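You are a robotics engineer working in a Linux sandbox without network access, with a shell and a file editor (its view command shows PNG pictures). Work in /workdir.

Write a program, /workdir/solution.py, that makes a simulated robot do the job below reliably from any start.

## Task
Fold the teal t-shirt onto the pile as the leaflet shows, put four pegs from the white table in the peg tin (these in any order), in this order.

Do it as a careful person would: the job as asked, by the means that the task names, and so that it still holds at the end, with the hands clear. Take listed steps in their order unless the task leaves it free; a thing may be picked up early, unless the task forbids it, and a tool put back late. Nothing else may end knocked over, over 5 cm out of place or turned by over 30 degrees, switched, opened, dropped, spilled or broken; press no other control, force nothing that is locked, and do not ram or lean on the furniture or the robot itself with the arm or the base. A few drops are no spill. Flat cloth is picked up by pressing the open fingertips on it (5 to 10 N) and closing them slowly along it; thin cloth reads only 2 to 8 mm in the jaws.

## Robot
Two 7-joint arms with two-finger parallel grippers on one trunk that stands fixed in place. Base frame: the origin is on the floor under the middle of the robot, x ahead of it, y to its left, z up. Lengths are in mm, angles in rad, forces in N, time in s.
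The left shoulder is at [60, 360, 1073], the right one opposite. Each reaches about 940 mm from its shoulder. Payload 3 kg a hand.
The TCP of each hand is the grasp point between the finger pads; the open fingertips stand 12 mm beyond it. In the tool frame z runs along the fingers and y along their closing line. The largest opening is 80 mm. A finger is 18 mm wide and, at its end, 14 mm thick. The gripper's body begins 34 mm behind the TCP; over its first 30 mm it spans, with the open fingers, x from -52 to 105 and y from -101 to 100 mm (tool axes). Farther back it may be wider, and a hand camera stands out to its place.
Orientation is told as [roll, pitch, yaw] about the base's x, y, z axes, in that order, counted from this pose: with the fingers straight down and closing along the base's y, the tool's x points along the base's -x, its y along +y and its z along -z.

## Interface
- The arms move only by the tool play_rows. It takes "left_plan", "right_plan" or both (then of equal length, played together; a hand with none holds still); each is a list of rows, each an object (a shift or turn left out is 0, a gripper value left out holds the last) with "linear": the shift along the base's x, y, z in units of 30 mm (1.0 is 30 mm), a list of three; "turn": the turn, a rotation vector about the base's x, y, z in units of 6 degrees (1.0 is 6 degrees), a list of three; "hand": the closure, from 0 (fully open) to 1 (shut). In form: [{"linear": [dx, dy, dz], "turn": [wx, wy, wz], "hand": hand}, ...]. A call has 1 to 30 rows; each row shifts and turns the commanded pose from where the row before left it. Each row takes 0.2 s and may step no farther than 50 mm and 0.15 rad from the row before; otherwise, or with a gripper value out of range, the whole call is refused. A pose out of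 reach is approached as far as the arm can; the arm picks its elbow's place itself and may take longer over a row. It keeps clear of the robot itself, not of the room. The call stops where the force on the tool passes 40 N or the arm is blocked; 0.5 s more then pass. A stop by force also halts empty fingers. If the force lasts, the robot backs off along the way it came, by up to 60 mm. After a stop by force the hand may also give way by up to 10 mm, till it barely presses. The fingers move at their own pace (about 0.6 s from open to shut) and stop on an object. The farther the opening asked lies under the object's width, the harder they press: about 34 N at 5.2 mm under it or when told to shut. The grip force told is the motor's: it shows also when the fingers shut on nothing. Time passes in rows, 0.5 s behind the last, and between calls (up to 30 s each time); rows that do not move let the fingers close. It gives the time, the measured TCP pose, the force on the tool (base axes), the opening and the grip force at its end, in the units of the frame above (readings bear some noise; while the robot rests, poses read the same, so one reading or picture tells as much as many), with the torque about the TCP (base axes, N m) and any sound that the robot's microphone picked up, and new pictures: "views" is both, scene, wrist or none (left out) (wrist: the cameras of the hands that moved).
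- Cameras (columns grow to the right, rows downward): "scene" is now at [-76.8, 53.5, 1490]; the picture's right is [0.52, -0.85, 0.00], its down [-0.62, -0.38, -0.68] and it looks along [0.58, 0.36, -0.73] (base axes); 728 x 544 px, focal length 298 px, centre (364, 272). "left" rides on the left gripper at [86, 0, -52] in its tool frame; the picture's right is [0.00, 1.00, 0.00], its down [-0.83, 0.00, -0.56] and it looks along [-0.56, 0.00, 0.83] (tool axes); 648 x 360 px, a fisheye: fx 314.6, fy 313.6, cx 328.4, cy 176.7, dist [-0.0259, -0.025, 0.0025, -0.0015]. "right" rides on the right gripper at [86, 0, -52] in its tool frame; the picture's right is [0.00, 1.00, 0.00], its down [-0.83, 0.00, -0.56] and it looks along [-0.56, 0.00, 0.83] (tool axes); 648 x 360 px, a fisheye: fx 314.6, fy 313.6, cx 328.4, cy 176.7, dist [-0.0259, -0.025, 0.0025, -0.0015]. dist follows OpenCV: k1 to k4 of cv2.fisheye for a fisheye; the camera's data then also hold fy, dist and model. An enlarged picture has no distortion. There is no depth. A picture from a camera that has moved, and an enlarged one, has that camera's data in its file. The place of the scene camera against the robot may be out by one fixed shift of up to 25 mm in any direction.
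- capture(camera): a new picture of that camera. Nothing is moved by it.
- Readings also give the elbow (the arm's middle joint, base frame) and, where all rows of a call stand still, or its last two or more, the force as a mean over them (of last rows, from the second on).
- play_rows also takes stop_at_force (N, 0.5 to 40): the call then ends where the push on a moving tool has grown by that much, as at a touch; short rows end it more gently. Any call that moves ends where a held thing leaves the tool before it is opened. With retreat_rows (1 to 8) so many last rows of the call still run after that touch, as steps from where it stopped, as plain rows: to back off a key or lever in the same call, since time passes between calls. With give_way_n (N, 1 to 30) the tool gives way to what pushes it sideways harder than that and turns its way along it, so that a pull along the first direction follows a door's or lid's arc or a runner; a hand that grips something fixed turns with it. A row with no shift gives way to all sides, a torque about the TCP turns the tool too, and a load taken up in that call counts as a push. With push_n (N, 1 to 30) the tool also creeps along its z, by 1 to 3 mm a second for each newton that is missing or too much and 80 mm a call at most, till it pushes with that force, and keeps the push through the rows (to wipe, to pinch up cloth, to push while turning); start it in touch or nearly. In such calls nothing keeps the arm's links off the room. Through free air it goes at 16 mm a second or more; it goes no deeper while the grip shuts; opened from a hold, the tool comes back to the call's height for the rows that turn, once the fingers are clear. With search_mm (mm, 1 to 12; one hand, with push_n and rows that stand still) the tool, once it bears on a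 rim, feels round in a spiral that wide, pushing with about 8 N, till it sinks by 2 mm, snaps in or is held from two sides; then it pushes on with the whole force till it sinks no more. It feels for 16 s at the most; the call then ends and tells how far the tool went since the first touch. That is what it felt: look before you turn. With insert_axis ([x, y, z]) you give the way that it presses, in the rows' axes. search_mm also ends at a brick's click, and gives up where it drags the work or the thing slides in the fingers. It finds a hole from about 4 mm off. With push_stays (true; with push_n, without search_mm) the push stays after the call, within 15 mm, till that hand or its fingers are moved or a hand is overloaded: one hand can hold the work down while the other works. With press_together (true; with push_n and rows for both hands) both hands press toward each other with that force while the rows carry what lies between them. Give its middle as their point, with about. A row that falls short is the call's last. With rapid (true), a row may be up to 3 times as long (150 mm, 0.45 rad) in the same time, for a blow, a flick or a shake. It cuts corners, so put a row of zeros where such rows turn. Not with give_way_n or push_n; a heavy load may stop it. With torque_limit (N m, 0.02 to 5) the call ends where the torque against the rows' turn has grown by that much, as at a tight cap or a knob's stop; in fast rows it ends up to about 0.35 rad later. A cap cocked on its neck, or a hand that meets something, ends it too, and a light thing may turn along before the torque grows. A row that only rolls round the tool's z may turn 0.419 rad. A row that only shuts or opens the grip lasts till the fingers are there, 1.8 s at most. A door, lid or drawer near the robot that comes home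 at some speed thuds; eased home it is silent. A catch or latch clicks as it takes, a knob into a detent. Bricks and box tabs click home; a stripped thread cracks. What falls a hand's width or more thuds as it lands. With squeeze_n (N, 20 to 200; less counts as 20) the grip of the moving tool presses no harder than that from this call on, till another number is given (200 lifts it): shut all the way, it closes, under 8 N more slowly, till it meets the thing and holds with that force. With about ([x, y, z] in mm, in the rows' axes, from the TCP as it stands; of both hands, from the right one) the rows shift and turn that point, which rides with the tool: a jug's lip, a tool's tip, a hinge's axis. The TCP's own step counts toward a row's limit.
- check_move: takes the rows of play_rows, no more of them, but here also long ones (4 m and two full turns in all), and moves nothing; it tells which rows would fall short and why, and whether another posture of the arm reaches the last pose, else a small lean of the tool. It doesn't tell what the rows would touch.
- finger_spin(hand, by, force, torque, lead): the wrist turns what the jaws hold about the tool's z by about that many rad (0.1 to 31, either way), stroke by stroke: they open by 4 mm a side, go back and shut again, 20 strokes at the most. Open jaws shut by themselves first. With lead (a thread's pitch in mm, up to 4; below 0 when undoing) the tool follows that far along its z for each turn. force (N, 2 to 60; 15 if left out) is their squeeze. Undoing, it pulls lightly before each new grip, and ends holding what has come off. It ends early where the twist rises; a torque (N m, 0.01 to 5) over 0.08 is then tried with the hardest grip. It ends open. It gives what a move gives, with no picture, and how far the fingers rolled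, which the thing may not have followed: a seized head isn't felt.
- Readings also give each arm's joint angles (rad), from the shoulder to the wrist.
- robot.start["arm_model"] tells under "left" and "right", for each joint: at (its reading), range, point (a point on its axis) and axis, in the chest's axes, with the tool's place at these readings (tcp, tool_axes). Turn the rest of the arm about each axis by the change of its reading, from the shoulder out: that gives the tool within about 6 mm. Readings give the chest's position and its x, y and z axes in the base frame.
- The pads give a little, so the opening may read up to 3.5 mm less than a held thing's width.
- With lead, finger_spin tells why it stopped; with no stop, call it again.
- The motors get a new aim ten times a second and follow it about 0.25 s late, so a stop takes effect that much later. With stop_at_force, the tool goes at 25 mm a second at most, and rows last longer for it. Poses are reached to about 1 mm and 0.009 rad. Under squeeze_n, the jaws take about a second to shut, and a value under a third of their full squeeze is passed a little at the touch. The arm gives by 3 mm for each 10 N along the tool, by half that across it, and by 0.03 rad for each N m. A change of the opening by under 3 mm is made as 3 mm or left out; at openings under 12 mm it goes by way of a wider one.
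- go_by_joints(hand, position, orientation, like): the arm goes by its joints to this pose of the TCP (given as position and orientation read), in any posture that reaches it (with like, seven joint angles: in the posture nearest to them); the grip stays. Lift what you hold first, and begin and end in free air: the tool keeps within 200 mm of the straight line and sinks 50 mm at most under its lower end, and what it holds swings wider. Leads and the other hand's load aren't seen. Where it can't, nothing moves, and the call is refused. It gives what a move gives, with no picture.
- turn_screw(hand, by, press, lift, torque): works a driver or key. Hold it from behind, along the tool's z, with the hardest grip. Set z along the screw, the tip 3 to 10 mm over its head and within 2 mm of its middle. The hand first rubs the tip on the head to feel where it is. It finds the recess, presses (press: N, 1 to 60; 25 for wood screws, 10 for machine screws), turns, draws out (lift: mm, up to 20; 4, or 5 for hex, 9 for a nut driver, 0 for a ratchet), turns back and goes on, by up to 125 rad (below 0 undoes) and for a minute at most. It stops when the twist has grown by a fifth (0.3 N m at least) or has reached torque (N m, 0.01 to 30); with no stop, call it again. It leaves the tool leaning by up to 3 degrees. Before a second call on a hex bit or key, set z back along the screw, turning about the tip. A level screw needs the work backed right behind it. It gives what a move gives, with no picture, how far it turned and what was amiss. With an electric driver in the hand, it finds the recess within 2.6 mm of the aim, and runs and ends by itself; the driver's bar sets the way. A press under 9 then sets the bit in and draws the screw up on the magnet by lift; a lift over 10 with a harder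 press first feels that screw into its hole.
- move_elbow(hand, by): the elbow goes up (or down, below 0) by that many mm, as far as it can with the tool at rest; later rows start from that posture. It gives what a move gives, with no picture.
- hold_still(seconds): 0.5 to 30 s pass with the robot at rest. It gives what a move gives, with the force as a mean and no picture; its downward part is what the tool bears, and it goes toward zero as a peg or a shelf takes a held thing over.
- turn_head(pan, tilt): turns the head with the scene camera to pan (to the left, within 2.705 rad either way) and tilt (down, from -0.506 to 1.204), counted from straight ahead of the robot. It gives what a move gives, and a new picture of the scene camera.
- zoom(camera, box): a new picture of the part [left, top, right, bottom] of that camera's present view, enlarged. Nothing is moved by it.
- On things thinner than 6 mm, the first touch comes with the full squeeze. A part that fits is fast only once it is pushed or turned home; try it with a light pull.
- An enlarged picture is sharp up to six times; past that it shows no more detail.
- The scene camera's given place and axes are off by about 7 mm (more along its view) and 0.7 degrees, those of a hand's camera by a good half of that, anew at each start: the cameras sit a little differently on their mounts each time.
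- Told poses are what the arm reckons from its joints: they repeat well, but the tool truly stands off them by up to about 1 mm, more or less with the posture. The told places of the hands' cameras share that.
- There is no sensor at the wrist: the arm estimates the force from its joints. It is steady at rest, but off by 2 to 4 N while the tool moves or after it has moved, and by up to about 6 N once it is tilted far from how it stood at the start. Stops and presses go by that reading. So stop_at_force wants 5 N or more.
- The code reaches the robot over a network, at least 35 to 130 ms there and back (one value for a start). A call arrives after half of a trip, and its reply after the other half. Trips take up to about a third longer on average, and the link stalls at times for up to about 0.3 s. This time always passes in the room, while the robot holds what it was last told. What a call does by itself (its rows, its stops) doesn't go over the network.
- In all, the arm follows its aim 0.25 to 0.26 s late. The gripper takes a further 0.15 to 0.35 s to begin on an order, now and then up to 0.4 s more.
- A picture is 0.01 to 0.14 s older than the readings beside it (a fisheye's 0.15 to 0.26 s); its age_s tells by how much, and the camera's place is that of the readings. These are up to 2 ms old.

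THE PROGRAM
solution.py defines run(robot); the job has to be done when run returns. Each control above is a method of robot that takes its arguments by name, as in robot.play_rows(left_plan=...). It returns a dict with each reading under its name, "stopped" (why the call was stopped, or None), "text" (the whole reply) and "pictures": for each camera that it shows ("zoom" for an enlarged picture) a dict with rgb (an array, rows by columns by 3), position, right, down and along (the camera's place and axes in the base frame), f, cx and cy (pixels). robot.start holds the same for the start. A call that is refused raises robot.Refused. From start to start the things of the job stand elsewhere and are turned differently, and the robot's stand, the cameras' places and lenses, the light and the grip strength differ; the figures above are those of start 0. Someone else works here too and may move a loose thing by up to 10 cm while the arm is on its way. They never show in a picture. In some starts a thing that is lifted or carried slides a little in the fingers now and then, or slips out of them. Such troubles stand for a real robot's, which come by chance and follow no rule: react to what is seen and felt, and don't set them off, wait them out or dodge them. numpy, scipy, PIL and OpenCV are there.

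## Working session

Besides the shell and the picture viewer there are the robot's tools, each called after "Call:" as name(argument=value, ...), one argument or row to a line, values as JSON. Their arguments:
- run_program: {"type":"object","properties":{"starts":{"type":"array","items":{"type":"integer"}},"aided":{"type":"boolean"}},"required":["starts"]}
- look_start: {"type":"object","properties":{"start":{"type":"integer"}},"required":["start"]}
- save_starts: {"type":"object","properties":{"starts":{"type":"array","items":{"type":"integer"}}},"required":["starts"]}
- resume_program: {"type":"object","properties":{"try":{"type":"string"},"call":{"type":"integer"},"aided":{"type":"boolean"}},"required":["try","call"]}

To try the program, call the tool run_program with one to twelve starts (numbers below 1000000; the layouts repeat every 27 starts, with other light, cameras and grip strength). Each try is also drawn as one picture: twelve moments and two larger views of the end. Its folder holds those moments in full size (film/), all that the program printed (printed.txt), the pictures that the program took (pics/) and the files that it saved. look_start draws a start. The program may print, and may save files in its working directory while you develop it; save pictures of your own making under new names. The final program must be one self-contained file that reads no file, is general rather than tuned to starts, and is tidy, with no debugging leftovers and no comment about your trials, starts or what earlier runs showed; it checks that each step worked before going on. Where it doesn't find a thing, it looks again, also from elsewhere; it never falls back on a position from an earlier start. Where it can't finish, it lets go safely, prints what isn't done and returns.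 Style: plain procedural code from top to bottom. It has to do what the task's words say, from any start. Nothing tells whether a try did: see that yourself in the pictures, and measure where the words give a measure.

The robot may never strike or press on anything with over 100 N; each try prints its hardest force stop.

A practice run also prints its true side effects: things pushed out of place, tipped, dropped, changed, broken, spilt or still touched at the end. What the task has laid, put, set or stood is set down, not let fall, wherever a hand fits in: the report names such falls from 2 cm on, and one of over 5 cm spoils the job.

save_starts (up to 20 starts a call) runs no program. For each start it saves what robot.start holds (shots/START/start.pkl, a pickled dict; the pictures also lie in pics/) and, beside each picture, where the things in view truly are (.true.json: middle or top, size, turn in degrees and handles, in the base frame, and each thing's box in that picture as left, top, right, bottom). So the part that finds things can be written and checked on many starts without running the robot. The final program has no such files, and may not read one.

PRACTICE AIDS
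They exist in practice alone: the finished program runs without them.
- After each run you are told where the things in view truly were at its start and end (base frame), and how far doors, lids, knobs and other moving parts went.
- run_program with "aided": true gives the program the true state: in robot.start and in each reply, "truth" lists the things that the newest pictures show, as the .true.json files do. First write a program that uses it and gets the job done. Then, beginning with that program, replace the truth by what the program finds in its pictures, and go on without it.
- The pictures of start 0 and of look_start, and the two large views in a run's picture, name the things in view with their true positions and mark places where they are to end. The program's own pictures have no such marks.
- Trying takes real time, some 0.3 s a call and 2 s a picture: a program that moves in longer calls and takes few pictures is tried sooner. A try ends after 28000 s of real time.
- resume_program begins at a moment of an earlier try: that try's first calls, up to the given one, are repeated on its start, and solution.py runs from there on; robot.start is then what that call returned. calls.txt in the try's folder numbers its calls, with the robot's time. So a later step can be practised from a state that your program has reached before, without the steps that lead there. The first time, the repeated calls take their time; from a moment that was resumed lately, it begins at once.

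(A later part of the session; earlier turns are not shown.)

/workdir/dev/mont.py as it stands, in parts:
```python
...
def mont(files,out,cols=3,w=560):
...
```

View /tmp/t.png

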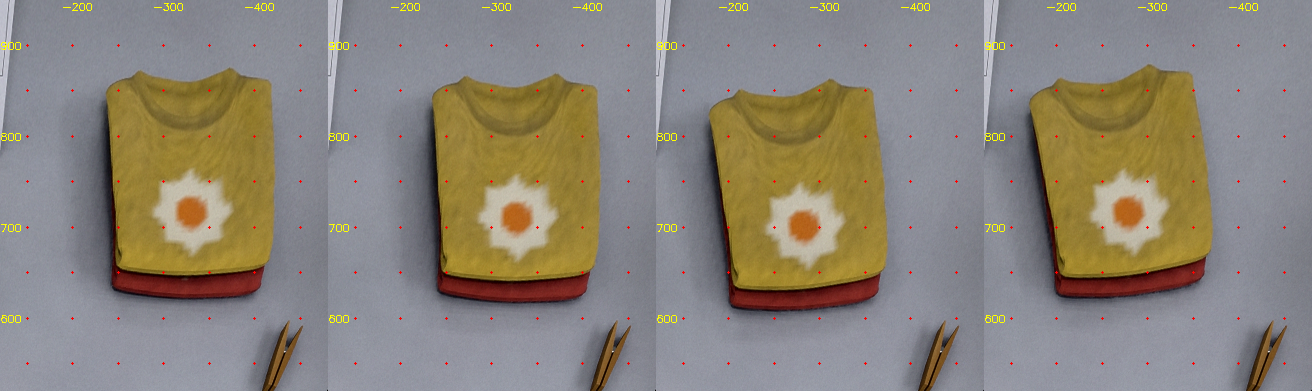

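```bash
cd /workdir; ls; ls dev; ls runs | tail -20; cat dev/xlib.py; cat dev/mk.sh
```

```text
dev
pics
runs
shots
solution.py
start0
cal_test.py
layouts.py
mk.sh
mont.py
sv.py
view.py
xlib.py
z.sh
010_start8
010_start9
011_start14
012_start14
013_start14
014_start14
015_start14
016_start14
017_start14
018_start14
019_start14
020_start14
021_start14
022_start14
023_start14
024_start14
025_start14
026_start14
027_start14
028_start14
import numpy as np, time, cv2, pickle
from scipy.spatial.transform import Rotation as Rot
TABLE=740.0
class G: pass
g=G()
def log(*a):
    with open('log.txt','a') as f: print(*a,file=f)
def setup(robot):
    g.robot=robot; g.now=dict(robot.start); g.t0=time.time(); g.n=0
def note(r):
    for k,v in r.items():
        if k!='pictures': g.now[k]=v
    return r
def pos(h): return np.array(g.now[h+'_position'],float)
def rot(h): return Rot.from_euler('xyz',g.now[h+'_orientation'])
def RY(yaw=0,pitch=0,roll=0): return Rot.from_euler('xyz',[roll,pitch,yaw],degrees=True)
def status(tag=''):
    n=g.now
    log(f"[{n['time']:.1f}s real {time.time()-g.t0:.0f}] {tag}", '|'.join(f"{h[0]} {np.round(pos(h)).astype(int).tolist()} {np.round(np.degrees(n[h+'_orientation'])).astype(int).tolist()} F{n[h+'_ft_force']} o{n[h+'_opening']} g{n[h+'_grasp_force']}" for h in('left','right')), n.get('stopped') or '')
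def shirt():
    for t in g.now.get('truth',[]):
        if t['name']=='teal t-shirt': return t
def path_rows(h,way,counts):
    p,R=pos(h),rot(h); rows=[]
    for (q,S,hand),n in zip(way,counts):
        q=p if q is None else np.array(q,float); S=R if S is None else S
        w=(S*R.inv()).as_rotvec()
        for i in range(n):
            row={'linear':((q-p)/30/n).tolist(),'turn':(np.degrees(w)/6/n).tolist()}
            if hand is not None: row['hand']=float(hand)
            rows.append(row)
        p,R=q,S
    return rows
def counts_for(h,way,step):
    p,R=pos(h),rot(h); out=[]
    for q,S,hand in way:
        q=p if q is None else np.array(q,float); S=R if S is None else S
        out.append(max(1,int(np.ceil(np.linalg.norm(q-p)/step-1e-6)),int(np.ceil((S*R.inv()).magnitude()/0.14))))
        p,R=q,S
    return out
def move(left=None,right=None,step=45,views='none',tag='',**kw):
    ways={h:([tuple(w)+(None,)*(3-len(w)) for w in way]) for h,way in(('left',left),('right',right)) if way is not None}
    counts=np.max([counts_for(h,w,step) for h,w in ways.items()],axis=0)
    plans={h:path_rows(h,w,counts) for h,w in ways.items()}
    n=int(sum(counts))
    for i in range(0,n,30):
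        r=note(g.robot.play_rows(**{h+'_plan':p[i:i+30] for h,p in plans.items()},views=views if i+30>=n else 'none',**kw))
        bad=[k+': '+str(v) for k,v in r.items() if 'out of reach' in k]
        if r['stopped'] or bad: log('   TEXT',bad); break
    status(tag)
    return r
def play(left=None,right=None,tag='',**kw):
    a={}
    if left is not None:a['left_plan']=left
    if right is not None:a['right_plan']=right
    r=note(g.robot.play_rows(**a,**kw)); status(tag); return r
def project(c,P):
    P=np.asarray(P,float)-c['position']
    x,y,z=P@c['right'],P@c['down'],P@c['along']
    if c.get('model')=='fisheye':
        r=np.hypot(x,y)+1e-9; t=np.arctan2(r,z); k=c['dist']
        d=t*(1+k[0]*t**2+k[1]*t**4+k[2]*t**6+k[3]*t**8)
        return np.stack([c['cx']+c['f']*d*x/r,c['cy']+c['fy']*d*y/r],-1)
    return np.stack([c['cx']+c['f']*x/z,c['cy']+c['f']*y/z],-1)
def snap(cam='scene'):
    r=note(g.robot.capture(camera=cam)); c=r['pictures'][cam]
    if cam=='scene': g.scene=c
    return c
def zoom_at(P,rad,tag=''):
    if not hasattr(g,'scene'): snap()
    c=g.scene; u=project(c,P); d=(np.array(P)-c['position'])@c['along']; s=rad*c['f']/d
    box=[max(0,int(u[0]-s*4/3)),max(0,int(u[1]-s)),min(728,int(u[0]+s*4/3)),min(544,int(u[1]+s))]
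    r=note(g.robot.zoom(camera='scene',box=box))
    t=shirt(); log('  zoom',tag,t and (t['own_corners'],t['neck'],t['top_z'],t['lies_open'],t.get('face','')))
    return r['pictures']['zoom']
def pinch(h,xy,yaw,z=TABLE,opening=40,above=60,push=7,n=6,R=None):
    R=RY(yaw) if R is None else R
    c=1-opening/80
    move(**{h:[([xy[0],xy[1],z+12+above],R,c)]},tag='above')
    move(**{h:[([xy[0],xy[1],z+12+8],R,c)]},tag='near')
    play(**{h:[{'hand':c}]*2+[{'hand':c+(1-c)*(i+1)/n} for i in range(n)]+[{'hand':1}]*2},push_n=push,tag='pinch')

def grab(left=None,right=None,opening=40,above=50,press=751.0,n=5,z=TABLE):
    hs={h:v for h,v in(('left',left),('right',right)) if v is not None}
    c=1-opening/80
    move(**{h:[([p[0],p[1],z+12+above],R,c)] for h,(p,R) in hs.items()},tag='above')
    move(**{h:[([p[0],p[1],z+12+10],R,c),([p[0],p[1],z+12+3],R,c),([p[0],p[1],press],R,c),(None,None,c)]+[(None,None,c+(1-c)*(i+1)/n) for i in range(n)]+[(None,None,1)] for h,(p,R) in hs.items()},tag='grab')
def top(c,x0=330,x1=930,y0=-400,y1=400,z=TABLE+3,s=1.0):
    X,Y=np.meshgrid(np.arange(x1,x0,-s),np.arange(y1,y0,-s),indexing='ij')
    u=project(c,np.stack([X,Y,np.full_like(X,z)],-1)).astype(np.float32)
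    return cv2.remap(c['rgb'],u[...,0],u[...,1],cv2.INTER_LINEAR)
def own(i): return np.array(shirt()['own_corners'][i])
HOME={'left':([430,520,1100],[-0.3,-0.42,-0.1,2.42,-0.05,1.13,-0.4]),'right':([430,-520,1100],[-0.3,-0.42,-0.1,2.42,-0.05,1.13,-0.4])}
def park(h):
    r=note(g.robot.go_by_joints(hand=h,position=HOME[h][0],orientation=[0,0,0],like=HOME[h][1])); status('park '+str(g.now[h+'_joint angles']))
def both(f): return {'left':f(1),'right':f(-1)}
def grab1(left=None,right=None,opening=36,above=40,press=752.0,z=TABLE,**kw):
    hs={h:v for h,v in(('left',left),('right',right)) if v is not None}
    c=1-opening/80
    move(**{h:[([p[0],p[1],z+12+above],R,c),([p[0],p[1],z+12+10],R,c),([p[0],p[1],z+12+3],R,c),([p[0],p[1],press],R,c)] for h,(p,R) in hs.items()},tag='down',views='wrist')
    play(**{h:[{'hand':1}] for h in hs},tag='shut',views='wrist',**kw)
def unit(v): return np.array(v,float)/np.linalg.norm(v)

def arc(p,q,height,z0=760,z1=762,n=8):
    p=np.array(p[:2],float);q=np.array(q[:2],float)
    return [np.r_[p+(q-p)*(1-np.cos(t))/2,z0+(z1-z0)*t/np.pi+height*np.sin(t)] for t in np.linspace(0,np.pi,n+1)[1:]]
def letgo(*hs,opening=36,up=900):
    play(**{h:[{'hand':1-opening/80}] for h in hs},tag='open')
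    move(**{h:[(pos(h)+[0,0,25],None),([*pos(h)[:2],up],None)] for h in hs})
def clear(*hs):
    move(**{h:[([430,520*(1 if h=='left' else -1),1050],RY(0))] for h in hs})
def tilt(R,ax,deg): return Rot.from_rotvec(np.radians(deg)*np.array(ax,float))*R
def teal_points(c,z=745,x0=280,x1=815,y0=-330,y1=350):
    im=top(c,x0,x1,y0,y1,z).astype(float)+4
    m=((im[...,0]<0.62*im[...,1])&(im[...,0]<0.62*im[...,2])).astype(np.uint8)
    m=cv2.morphologyEx(m,cv2.MORPH_OPEN,np.ones((3,3)))
    n,l,st,_=cv2.connectedComponentsWithStats(m); i,j=np.nonzero(l==1+np.argmax(st[1:,4]))
    return np.c_[x1-i,y1-j].astype(float)
#!/bin/bash
cat /workdir/dev/xlib.py - > /workdir/solution.py
```

```bash
cd /workdir; cat dev/cal_test.py; cat dev/sv.py; cat dev/layouts.py; cat dev/mont.py; cat dev/z.sh; cat dev/view.py
```

```text
from sv import *
import time,sys
from scipy.optimize import least_squares
from scipy.spatial.transform import Rotation as Rot
from xlib import project
def axes(c): return np.array([c['right'],c['down'],c['along']]).T
def corrected(c,e):
    A=axes(c); B=A@Rot.from_rotvec(e[3:]/1000).as_matrix()
    return dict(c,position=c['position']+A@e[:3],right=B[:,0],down=B[:,1],along=B[:,2])
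def calibrate(shots,verbose=False):
    sift=cv2.SIFT_create(1200,contrastThreshold=0.025,enable_precise_upscale=True); F=[]
    for c in shots:
        k,d=sift.detectAndCompute(cv2.cvtColor(c['rgb'],cv2.COLOR_RGB2GRAY),None)
        u=np.array([p.pt for p in k]).reshape(-1,2)+OFF
        r=np.c_[(u-[c['cx'],c['cy']])/c['f'],np.ones(len(u))]
        F.append((r/np.linalg.norm(r,axis=1)[:,None],d))
    names=['scene','left','right']; cam=np.array([names.index(c['tag']) for c in shots])
    A=np.array([axes(c) for c in shots]); P=np.array([c['position'] for c in shots])
    M=[]
    for i in range(len(shots)):
        for j in range(i):
            if np.linalg.norm(P[i]-P[j])<50 or len(F[i][0])<2 or len(F[j][0])<2: continue
            for a,b in cv2.BFMatcher().knnMatch(F[i][1],F[j][1],k=2):
                if a.distance<0.75*b.distance: M.append((i,j,*F[i][0][a.queryIdx],*F[j][0][a.trainIdx]))
    M=np.array(M)
    def gaps(x,M):
        e=x.reshape(3,6)[cam]; B=A@Rot.from_rotvec(e[:,3:]/1000).as_matrix(); Q=P+np.einsum('nij,nj->ni',A,e[:,:3])
        i,j=M[:,0].astype(int),M[:,1].astype(int)
        a=np.einsum('nij,nj->ni',B[i],M[:,2:5]); b=np.einsum('nij,nj->ni',B[j],M[:,5:8])
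        n=np.cross(a,b); s=np.linalg.norm(n,axis=1); n/=s[:,None]; d=Q[j]-Q[i]
        ta=np.sum(np.cross(d,b)*n,1)/s; tb=np.sum(np.cross(d,a)*n,1)/s
        return np.sum(d*n,1),Q[i]+a*ta[:,None],np.minimum(ta,tb),s
    x=np.zeros(18); prior=np.array([15,15,15,8,8,8]+[3,3,3,5,5,5]*2,float)
    g,X,t,s=gaps(x,M)
    M=M[(t>150)&(X[:,2]>700)&(X[:,2]<1020)&(s>0.1)&(np.abs(g)<45)]
    for w in (8,3,1.2,0.6,0.6):
        g=gaps(x,M)[0]; W=1/np.sqrt(1+(g/w)**2)**2
        x=least_squares(lambda x:np.r_[gaps(x,M)[0]*W/w/2,x/prior],x).x
    g,X,t,s=gaps(x,M); ok=np.abs(g)<1.5
    pairs=[[int(np.sum(ok&(cam[M[:,0].astype(int)]==a)&(cam[M[:,1].astype(int)]==b))) for b in range(a+1)] for a in range(3)]
    if verbose: print(len(M),pairs,'rms %.2f'%np.median(np.abs(g[ok])),np.round(x,1).tolist())
    return dict(zip(names,x.reshape(3,6))),X[ok]
def ray(c,u):
    r=np.r_[(np.array(u)-[c['cx'],c['cy']])/c['f'],1]; return axes(c)@r
def patch(c,p,z,half=60,s=0.5):
    X,Y=np.meshgrid(np.arange(-half,half,s)+p[0],np.arange(-half,half,s)+p[1],indexing='ij')
    u=project(c,np.stack([X,Y,np.full_like(X,z)],-1)).astype(np.float32)-OFF
    return cv2.remap(c['rgb'],u[...,0],u[...,1],cv2.INTER_LINEAR),X,Y
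OFF=float(sys.argv[1]) if len(sys.argv)>1 else 0.5
if __name__=='__main__':
  for s in SS:
    d=loadsv(s); t=time.time()
    shots=[c for c in d['shots'] if c['kind']=='zoom']
    E,X=calibrate(shots,True)
    out={}
    for c in shots:
        for th in d['things']:
            if th['name']!='peg': continue
            for name,cc in(('raw',c),('cal',corrected(c,E[c['tag']]))):
                im,Xg,Yg=patch(cc,th['centre'],748.)
                if (im.max(2)==0).any(): continue
                f=im.astype(float)+1; m=(f[...,0]>1.5*f[...,2])&(f[...,1]>1.2*f[...,2])
                if 3000<m.sum()<12000:
                    pts=np.c_[Xg[m],Yg[m]].astype(np.float32); cen=np.array(cv2.minAreaRect(pts)[0])
                    out.setdefault(c['tag'][0]+name,[]).append(cen-th['centre'][:2])
    print('  ',s,'%.1fs'%(time.time()-t),{k:(len(v),np.round(np.median(v,0),1).tolist()) for k,v in sorted(out.items())})
import pickle,cv2,numpy as np
def loadsv(s,run='010'):
    d=pickle.load(open(f'/workdir/runs/{run}_start{s}/data.pkl','rb'))
    for c in d['shots']: c['rgb']=cv2.imdecode(c.pop('jpg'),1)
    th={}
    for t in d['truth']: th[(t['name'],tuple(t.get('centre',t.get('top'))))]=t
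    d['things']=list(th.values())
    return d
SS=[0,25,2,6,8,9,10,12,13,15,20,24]
import json,glob,numpy as np,cv2
from view import load
from xlib import project
ims=[]
S=5.0
for s in range(27):
    th={}
    for f in glob.glob(f'/workdir/shots/{s}/pics/*.true.json'):
        for t in json.load(open(f))['things']: th[(t['name'],tuple(t.get('centre',t.get('top'))))]=t
    c=load(glob.glob(f'/workdir/shots/{s}/pics/*scene.png')[0])
    x1,y1=1150,900
    X,Y=np.meshgrid(np.arange(x1,100,-S),np.arange(y1,-900,-S),indexing='ij')
    u=project(c,np.stack([X,Y,np.full_like(X,740.)],-1)).astype(np.float32)
    im=cv2.remap(c['rgb'],u[...,0],u[...,1],cv2.INTER_LINEAR)//2+60
    P=lambda p:(int((y1-p[1])/S),int((x1-p[0])/S))
    for sg in(1,-1): cv2.circle(im,P((60,360*sg)),int(795/S),(255,255,255),1)
    cv2.line(im,P((100,0)),P((1150,0)),(0,0,0),1)
    row=[s]
    for (n,cn),t in th.items():
        if n=='teal t-shirt': cv2.circle(im,P(cn),int(120/S),(0,255,255),1); row.append(('sh',cn[:2])); continue
        a=np.radians(t['yaw']); e1=np.array([np.cos(a),np.sin(a)]); e2=np.array([-e1[1],e1[0]]); w,h=t['size'][:2]
        pts=np.array([P(np.array(cn[:2])+i*e1*w/2+j*e2*h/2) for i,j in((1,1),(1,-1),(-1,-1),(-1,1))])
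        col={'peg':(255,128,0),'leaflet':(0,0,255)}.get(n,(255,255,0) if 'yellow' in n else (255,0,0))
        cv2.polylines(im,[pts],True,col,1)
    cv2.putText(im,str(s),(3,18),0,0.7,(0,255,0),2)
    ims.append(im)
while len(ims)%4: ims.append(ims[0]*0)
cv2.imwrite('/tmp/t.png',np.vstack([np.hstack(ims[i:i+4]) for i in range(0,len(ims),4)])[...,::-1])
import sys,glob,os
from PIL import Image, ImageDraw
def mont(files,out,cols=3,w=560):
    ims=[]
    for f in files:
        im=Image.open(f).convert('RGB'); im=im.resize((w,int(im.height*w/im.width)),Image.LANCZOS)
        d=ImageDraw.Draw(im); t=os.path.basename(f)[:-4]; d.rectangle([0,0,7*len(t),12],fill='black'); d.text((2,0),t,fill='yellow'); ims.append(im)
    rows=[ims[i:i+cols] for i in range(0,len(ims),cols)]
    H=sum(max(i.height for i in r) for r in rows)
    W=Image.new('RGB',(w*min(cols,len(ims)),H)); y=0
    for r in rows:
        for k,i in enumerate(r): W.paste(i,(k*w,y))
        y+=max(i.height for i in r)
    W.save(out)
if __name__=='__main__':
    d=sorted(glob.glob('/workdir/runs/*'))[-1] if sys.argv[1]=='last' else glob.glob('/workdir/runs/'+sys.argv[1]+'*')[0]
    pat=sys.argv[2] if len(sys.argv)>2 else '*zoom'
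    fs=sorted(f for p in pat.split(',') for f in glob.glob(d+'/pics/'+p+'.png'))
    mont(fs,'/tmp/m.png',int(sys.argv[3]) if len(sys.argv)>3 else 3,int(sys.argv[4]) if len(sys.argv)>4 else 500)
    print(d,len(fs))
#!/bin/bash
# z.sh N x0 x1 y0 y1 z scale : rectify last N zoom pictures of the last run
d=$(ls -d /workdir/runs/* | tail -1); n=$1; shift
l=$(ls $d/pics/*zoom.png | tail -$n | sed 's#/workdir/runs/##; s#.png##' | tr '\n' ',' | sed 's/,$//'); echo $l
cd /workdir/dev; python3 view.py $l $@
import json,glob,numpy as np,cv2,sys
from PIL import Image
from xlib import project
def load(f):
    f=f[:-4] if f.endswith('.png') else f
    c=json.load(open(f+'.json'))
    for k in('position','right','down','along'): c[k]=np.array(c[k])
    c['rgb']=np.array(Image.open(f+'.png').convert('RGB'))
    return c
def top(c,x0=300,x1=900,y0=-300,y1=400,z=743,s=1.0,grid=50):
    X,Y=np.meshgrid(np.arange(x1,x0,-s),np.arange(y1,y0,-s),indexing='ij')
    u=project(c,np.stack([X,Y,np.full_like(X,z,dtype=float)],-1)).astype(np.float32)
    im=cv2.remap(c['rgb'],u[...,0],u[...,1],cv2.INTER_CUBIC)
    if grid:
        for x in range(int(np.ceil(x0/grid))*grid,int(x1),grid):
            for y in range(int(np.ceil(y0/grid))*grid,int(y1),grid):
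                cv2.circle(im,(int((y1-y)/s),int((x1-x)/s)),1,(255,0,0),-1)
            if x%100==0: cv2.putText(im,str(x),(0,int((x1-x)/s)+4),0,0.35,(255,255,0))
        for y in range(int(np.ceil(y0/100))*100,int(y1),100): cv2.putText(im,str(y),(int((y1-y)/s)-10,10),0,0.35,(255,255,0))
    return im
if __name__=='__main__':
    fs=[f for p in sys.argv[1].split(',') for f in sorted(glob.glob('/workdir/runs/'+p+'.png'))]
    a=[float(v) for v in sys.argv[2:]]
    ims=[top(load(f),*a) for f in fs]
    n=min(4,len(ims))
    while len(ims)%n: ims.append(ims[0]*0)
    Image.fromarray(np.vstack([np.hstack(ims[i:i+n]) for i in range(0,len(ims),n)])).save('/tmp/t.png')
```

View /workdir/start0/pics/000_scene.png

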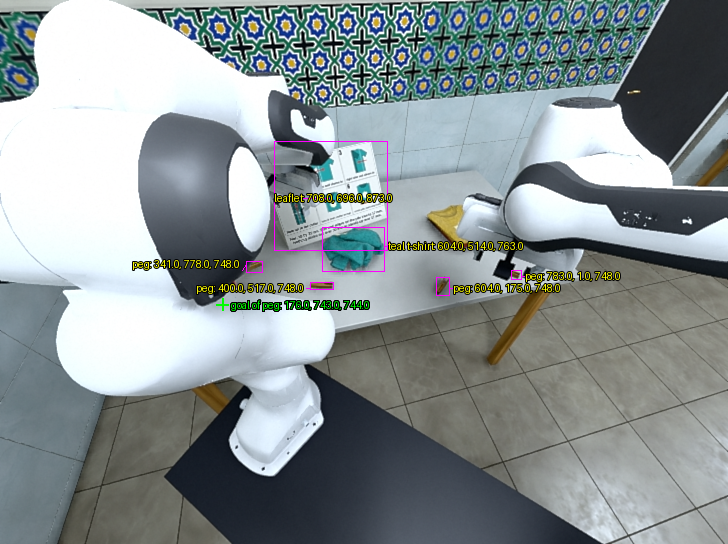

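```bash
cd /workdir/dev; python3 layouts.py; ls ../runs/005_start14 ../runs/007_start14/pics | head -60; cat ../shots/14/pics/*scene.true.json | head -80
```

```text
../runs/005_start14:
calls.txt
film
film.png
pics
printed.txt
solution.py

../runs/007_start14/pics:
000_left.json
000_left.png
000_right.json
000_right.png
000_scene.json
000_scene.png
007_scene.json
007_scene.png
008_zoom.json
008_zoom.png
010_right.json
010_right.png
015_right.json
015_right.png
017_zoom.json
017_zoom.png
021_zoom.json
021_zoom.png
028_zoom.json
028_zoom.png
{"time_s": 0.0, "things": [{"name": "teal t-shirt", "centre": [686.0, 42.0, 763.0], "corners": [[793.0, 81.0, 741.0], [662.0, 160.0, 759.0], [574.0, 53.0, 751.0], [704.0, -63.0, 741.0]], "top_z": 808.0, "own_corners": [[656.0, 38.0, 751.0], [647.0, 19.0, 741.0], [730.0, -12.0, 741.0], [598.0, 98.0, 741.0]], "lies_open": 0.23, "neck": [736.0, 80.0, 742.0], "box": [290, 254, 367, 314]}, {"name": "peg", "centre": [483.0, -610.0, 748.0], "size": [74.0, 18.0, 16.0], "yaw": -93.0, "tilt": 0, "foot_top_z": [740.0, 756.0], "box": [566, 317, 599, 326]}, {"name": "peg tin inside", "top": [880.0, 602.0, 744.0], "size": [124.0, 104.0], "yaw": -88.0}, {"name": "peg", "centre": [561.0, 358.0, 748.0], "size": [74.0, 18.0, 16.0], "yaw": 149.0, "tilt": 0, "foot_top_z": [740.0, 756.0], "box": [198, 312, 224, 338]}, {"name": "peg", "centre": [585.0, -426.0, 748.0], "size": [74.0, 18.0, 16.0], "yaw": -21.0, "tilt": 0, "foot_top_z": [740.0, 756.0], "box": [496, 286, 504, 310]}, {"name": "peg", "centre": [634.0, 528.0, 748.0], "size": [74.0, 18.0, 16.0], "yaw": -64.0, "tilt": 0, "foot_top_z": [740.0, 756.0], "box": [139, 299, 170, 316]}, {"name": "folded yellow t-shirt", "centre": [776.0, -316.0, 771.0], "size": [189.0, 229.0, 21.0], "yaw": -89.0, "tilt":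 0, "foot_top_z": [761.0, 782.0], "box": [412, 228, 483, 276]}, {"name": "folded red t-shirt", "centre": [775.0, -324.0, 750.0], "size": [189.0, 229.0, 21.0], "yaw": -91.0, "tilt": 0, "foot_top_z": [738.0, 762.0], "box": [418, 251, 483, 282]}, {"name": "leaflet", "centre": [932.0, 94.0, 873.0], "size": [420.0, 193.0, 265.0], "yaw": -92.0, "tilt": 0, "foot_top_z": [740.0, 1005.0], "box": [237, 152, 378, 254]}]}
```

View /tmp/t.png

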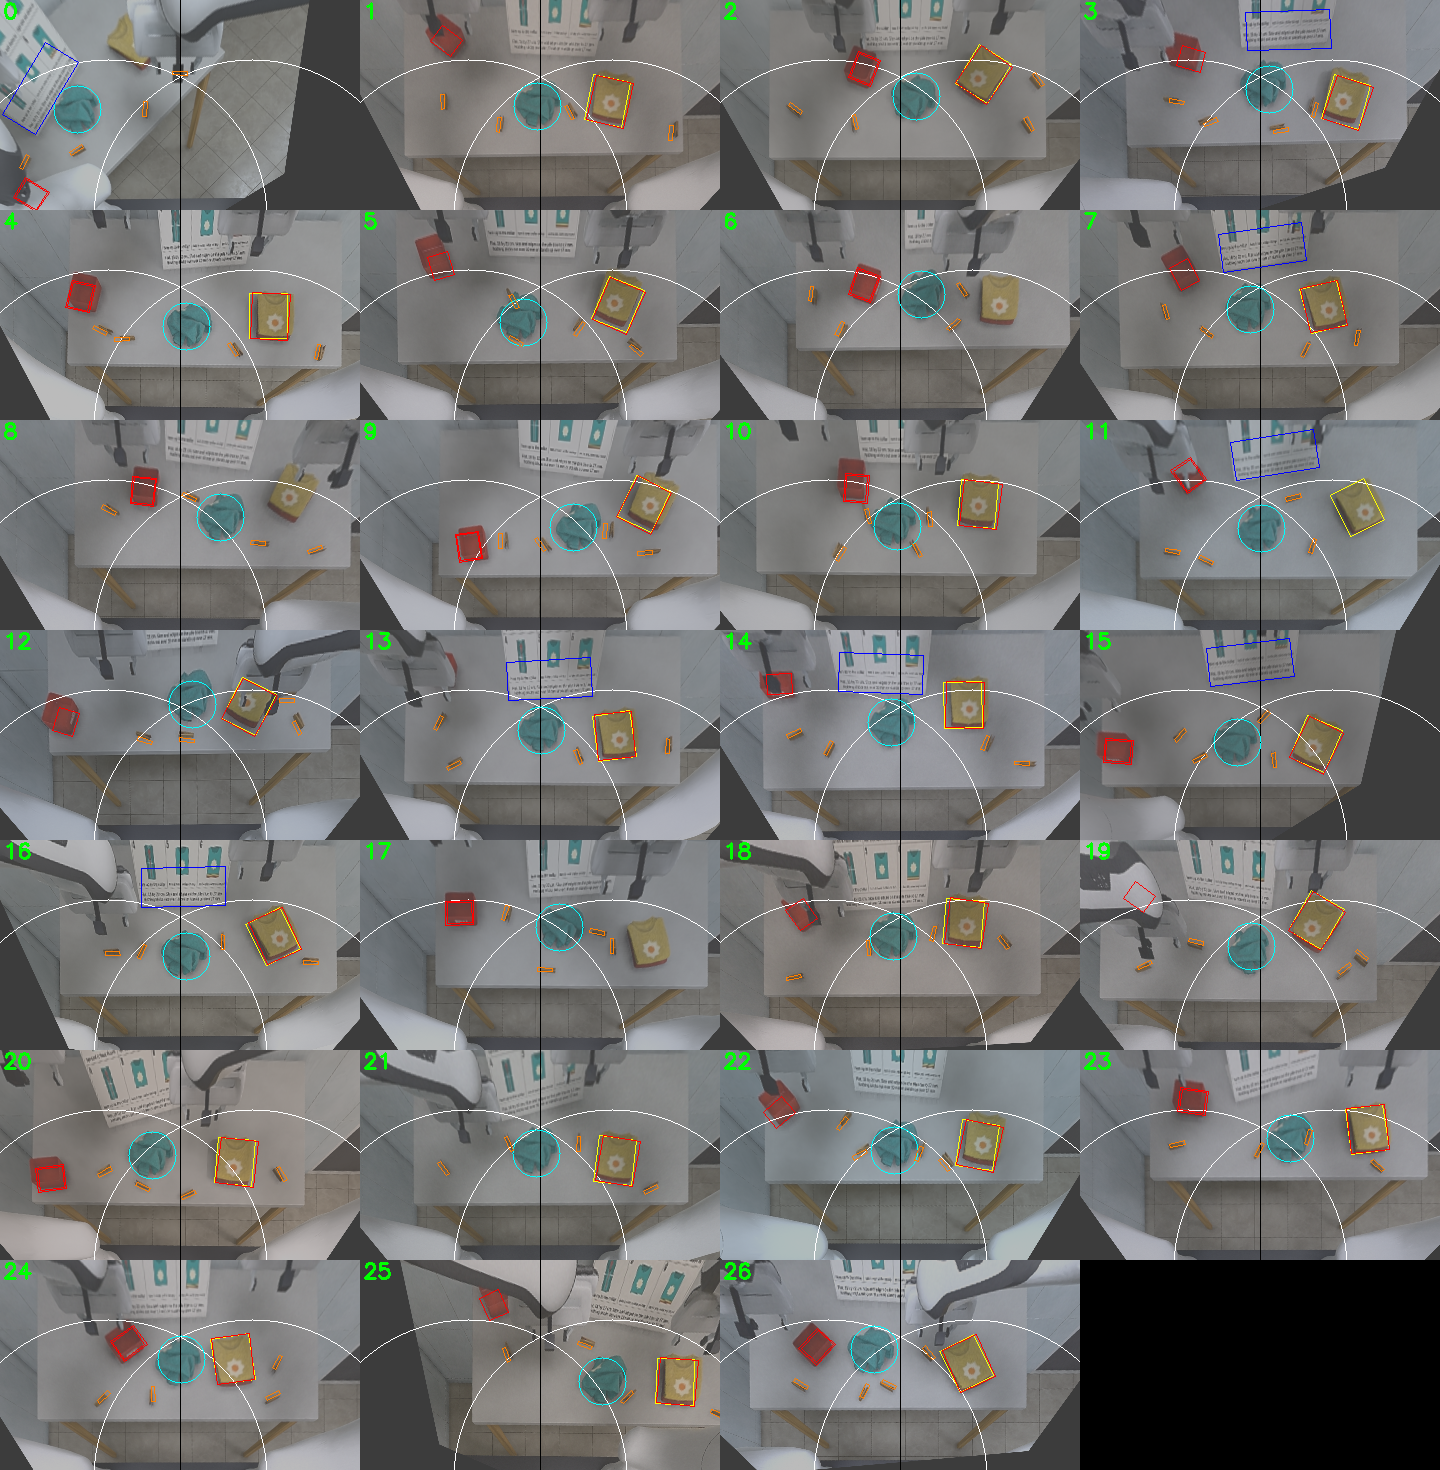

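```bash
cd /workdir/runs; ls; for r in 003 004 005 006 007 008; do echo == $r; d=$(ls -d ${r}_* | head -1); sed -n '/^def run/,$p' $d/solution.py; ls $d/pics | grep zoom.png | tr '\n' ' '; done
```

```text
003_start1
004_start19
005_start1
005_start13
005_start14
005_start16
005_start4
005_start7
006_start14
007_start14
007_start19
007_start7
008_start14
009_start14
010_start0
010_start10
010_start12
010_start13
010_start15
010_start2
010_start20
010_start24
010_start25
010_start6
010_start8
010_start9
011_start14
012_start14
013_start14
014_start14
015_start14
016_start14
017_start14
018_start14
019_start14
020_start14
021_start14
022_start14
023_start14
024_start14
025_start14
026_start14
027_start14
028_start14
== 003
def run(robot):
    s=robot.start
    print(s['truth'] if 'truth' in s else None)
    rows=lambda d,n:[{"linear":[d[0]/30/n,d[1]/30/n,d[2]/30/n]} for _ in range(n)]
    L=np.array([450,520,1100])-np.array(s['left_position']); R=np.array([450,-520,1100])-np.array(s['right_position'])
    t=time.time()
    r=robot.play_rows(left_plan=rows(L,12),right_plan=rows(R,12),views="both")
    print(r['text'],time.time()-t)
    print(r.keys())
    r=robot.zoom(camera="scene",box=[260,110,420,230])
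    print(r['text'],time.time()-t, {k:v for k,v in r['pictures']['zoom'].items() if k!='rgb'})
    r=robot.zoom(camera="scene",box=[270,225,390,315])
    r=robot.zoom(camera="scene",box=[390,210,510,300])
    r=robot.zoom(camera="scene",box=[160,160,560,400])
    L=np.array([620,13,1000])-np.array(r['left_position']) if 'left_position' in r else np.array([170,-507,-100])
    r=robot.play_rows(left_plan=rows(L,14),views="both")
    print(r['text'],time.time()-t)
    r=robot.zoom(camera="left",box=[200,0,460,200])
    print(r['text'],time.time()-t, {k:v for k,v in r['pictures']['zoom'].items() if k!='rgb'})
    print(r['truth'])
002_zoom.png 003_zoom.png 004_zoom.png 005_zoom.png 007_zoom.png == 004
def run(robot):
    setup(robot)
    t=shirt(); s=np.array(t['own_corners'][3]); c=np.array(t['centre'])
    move(right=[([450,-520,1100],RY(0))],left=[([s[0],s[1],950],RY(0))])
    p=s+np.array([5,-20,0])
    pinch('left',p,0,opening=50,above=80)
    snap('left')
    zoom_at(c,200)
    move(left=[([560,50,950],None)],step=30)
    zoom_at([560,50,850],250)
    move(left=[([560,50,1330],None)],step=30)
    zoom_at([560,50,1050],400)
    note(robot.hold_still(seconds=2)); status()
    zoom_at([560,50,1050],400)
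    for a in (-60,-120):
        move(left=[(None,RY(a))])
        zoom_at([560,50,1050],400)
009_zoom.png 011_zoom.png 014_zoom.png 016_zoom.png 019_zoom.png 021_zoom.png == 005
def run(robot):
    setup(robot)
    print('wall',time.time()%10000)
    t=shirt(); s=np.array(t['own_corners'][3]); c=np.array(t['centre']); s2=np.array(t['own_corners'][2])
    d=(s2-s); a=np.degrees(np.arctan2(d[1],d[0]))
    R=RY(a)
    p=s+R.apply([22,-15,0])
    move(right=[([450,-520,1100],RY(0))],left=[([s[0],s[1],950],RY(a+25))])
    pinch('left',p,a+25,opening=50,above=60)
    snap('left')
    move(left=[([560,50,1300],RY(0))],step=45)
    zoom_at([560,50,1050],300)
    print('wall',time.time()%10000)
010_zoom.png == 006
def run(robot):
    setup(robot)
    move(left=[([560,-80,1170],None),([560,60,950],None),([560,300,790],None)],step=35)
    zoom_at([560,50,760],260)
    p=own(2); d=pos('left')-p; d[2]=0; d/=np.linalg.norm(d)
    grab(right=(p+d*12,RY(0)))
    snap('right')
    zoom_at([560,50,760],260)
    move(left=[([520,240,1150],RY(0))],right=[([520,-140,1150],RY(0))],step=40)
    zoom_at([520,50,1000],300)
    move(left=[([520,255,1150],RY(0))],right=[([520,-155,1150],RY(0))],step=10)
    zoom_at([520,50,1000],300)
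    move(left=[([300,255,1150],None),([300,255,900],None),([450,255,800],None),([720,255,775],None)],right=[([300,-155,1150],None),([300,-155,900],None),([450,-155,800],None),([720,-155,775],None)],step=40)
    zoom_at([600,50,760],300)
    move(left=[(None,None,0.5)]*3+[([720,255,900],None),([450,520,1100],None)],right=[(None,None,0.5)]*3+[([720,-155,900],None),([450,-520,1100],None)])
    zoom_at([600,50,760],260)
011_zoom.png 015_zoom.png 020_zoom.png 022_zoom.png 024_zoom.png 028_zoom.png 031_zoom.png == 007
def run(robot):
    setup(robot)
    t=shirt(); s=own(3); s2=own(2)
    d=(s2-s); a=np.degrees(np.arctan2(d[1],d[0])); R=RY(a)
    p=s+R.apply([15,-8,0]); q=s2+R.apply([0,-8,0])
    move(left=[([p[0],p[1],900],RY(a+25))],right=[([q[0],q[1]-200,1000],RY(0))])
    grab(left=(p,RY(a+25)),opening=40)
    move(left=[(pos('left')+[0,0,15],None,1)]+[(None,None,1)]*2,tag='firm')
    move(left=[(pos('left')+[0,90,30],RY(0),1)],tag='aside')
    zoom_at(t['centre'],200)
    q=own(2)
    move(right=[([q[0],q[1],900],RY(a+90))])
    snap('right')
    grab(right=(q,RY(a+90)),opening=40)
    move(right=[(pos('right')+[0,0,15],None,1)]+[(None,None,1)]*2,tag='firm')
    snap('right')
    move(**both(lambda s:[([540,50+s*150,1150],RY(0))]),step=35)
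    zoom_at([540,50,1000],300)
    for i in range(6):
        r=play(**both(lambda s:[{'linear':[0,s*5/30,0]}]*3+[{}]*2),tag='stretch')
        log(shirt()['own_corners'], g.now['left_joint angles'],g.now['right_joint angles'])
        if r['stopped'] or g.now['right_ft_force'][1]-g.now['left_ft_force'][1]>9: break
    zoom_at([540,50,1000],300)
    w=(pos('left')-pos('right'))[1]/2-5
    move(**both(lambda s:[([400,50+s*w,1100],None),([400,50+s*w,960],None),([500,50+s*w,830],None),([750,50+s*w,775],None)]),step=40)
    move(**both(lambda s:[(None,None,0.5)]*3+[([750,50+s*w,900],None)]))
    park('left'); park('right')
    zoom_at([600,50,760],260)
008_zoom.png 017_zoom.png 021_zoom.png 028_zoom.png == 008
def run(robot):
    setup(robot)
    a,b=own(0),own(1); u=unit((a-b)*[1,1,0]); v=np.array([u[1],-u[0],0]); yaw=np.degrees(np.arctan2(v[1],v[0]))
    p=a-u*18+v*12; q=b+u*12+v*18
    move(left=[([p[0],p[1],900],RY(yaw))],right=[([q[0],q[1],900],RY(yaw+90))])
    grab1(left=(p,RY(yaw)),right=(q,RY(yaw+90)))
    move(left=[(pos('left')+[0,0,30],None)],right=[(pos('right')+[0,0,30],None)],views='wrist')
    w=148
    move(left=[([640,50+w,950],RY(0)),([560,50+w,1200],RY(0))],right=[([640,50-w,950],RY(90)),([560,50-w,1200],RY(90))],step=35)
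    zoom_at([540,50,1000],300)
    move(left=[([380,50+w,1190],None),([400,50+w,1100],None),([700,50+w,800],None),([785,50+w,762],None)],right=[([380,50-w,1190],None),([400,50-w,1100],None),([700,50-w,800],None),([785,50-w,762],None)],step=35) if 0 else None
    move(left=[([400,50+w,1190],None),([400,50+w,1100],None),([660,50+w,820],None),([750,50+w,762],None)],right=[([400,50-w,1190],None),([400,50-w,1100],None),([660,50-w,820],None),([750,50-w,762],None)],step=35,views='wrist')
    move(**both(lambda s:[(None,None,0.55),([750,50+s*w,900],None)]),views='wrist')
    park('left'); park('right')
    zoom_at([560,50,760],260)
030_zoom.png 038_zoom.png 045_zoom.png 
```

```bash
cd /workdir/dev; python3 - <<'E'
from mont import mont
import glob
fs=sorted(glob.glob('/workdir/runs/006_start14/pics/*zoom.png'))[:7]+sorted(glob.glob('/workdir/runs/007_start14/pics/*zoom.png'))+sorted(glob.glob('/workdir/runs/007_start7/pics/*zoom.png'))[-1:]+sorted(glob.glob('/workdir/runs/007_start19/pics/*zoom.png'))[-1:]+sorted(glob.glob('/workdir/runs/008_start14/pics/*zoom.png'))
mont(fs,'/tmp/m.png',4,480)
E
```

```text
(no output)
```

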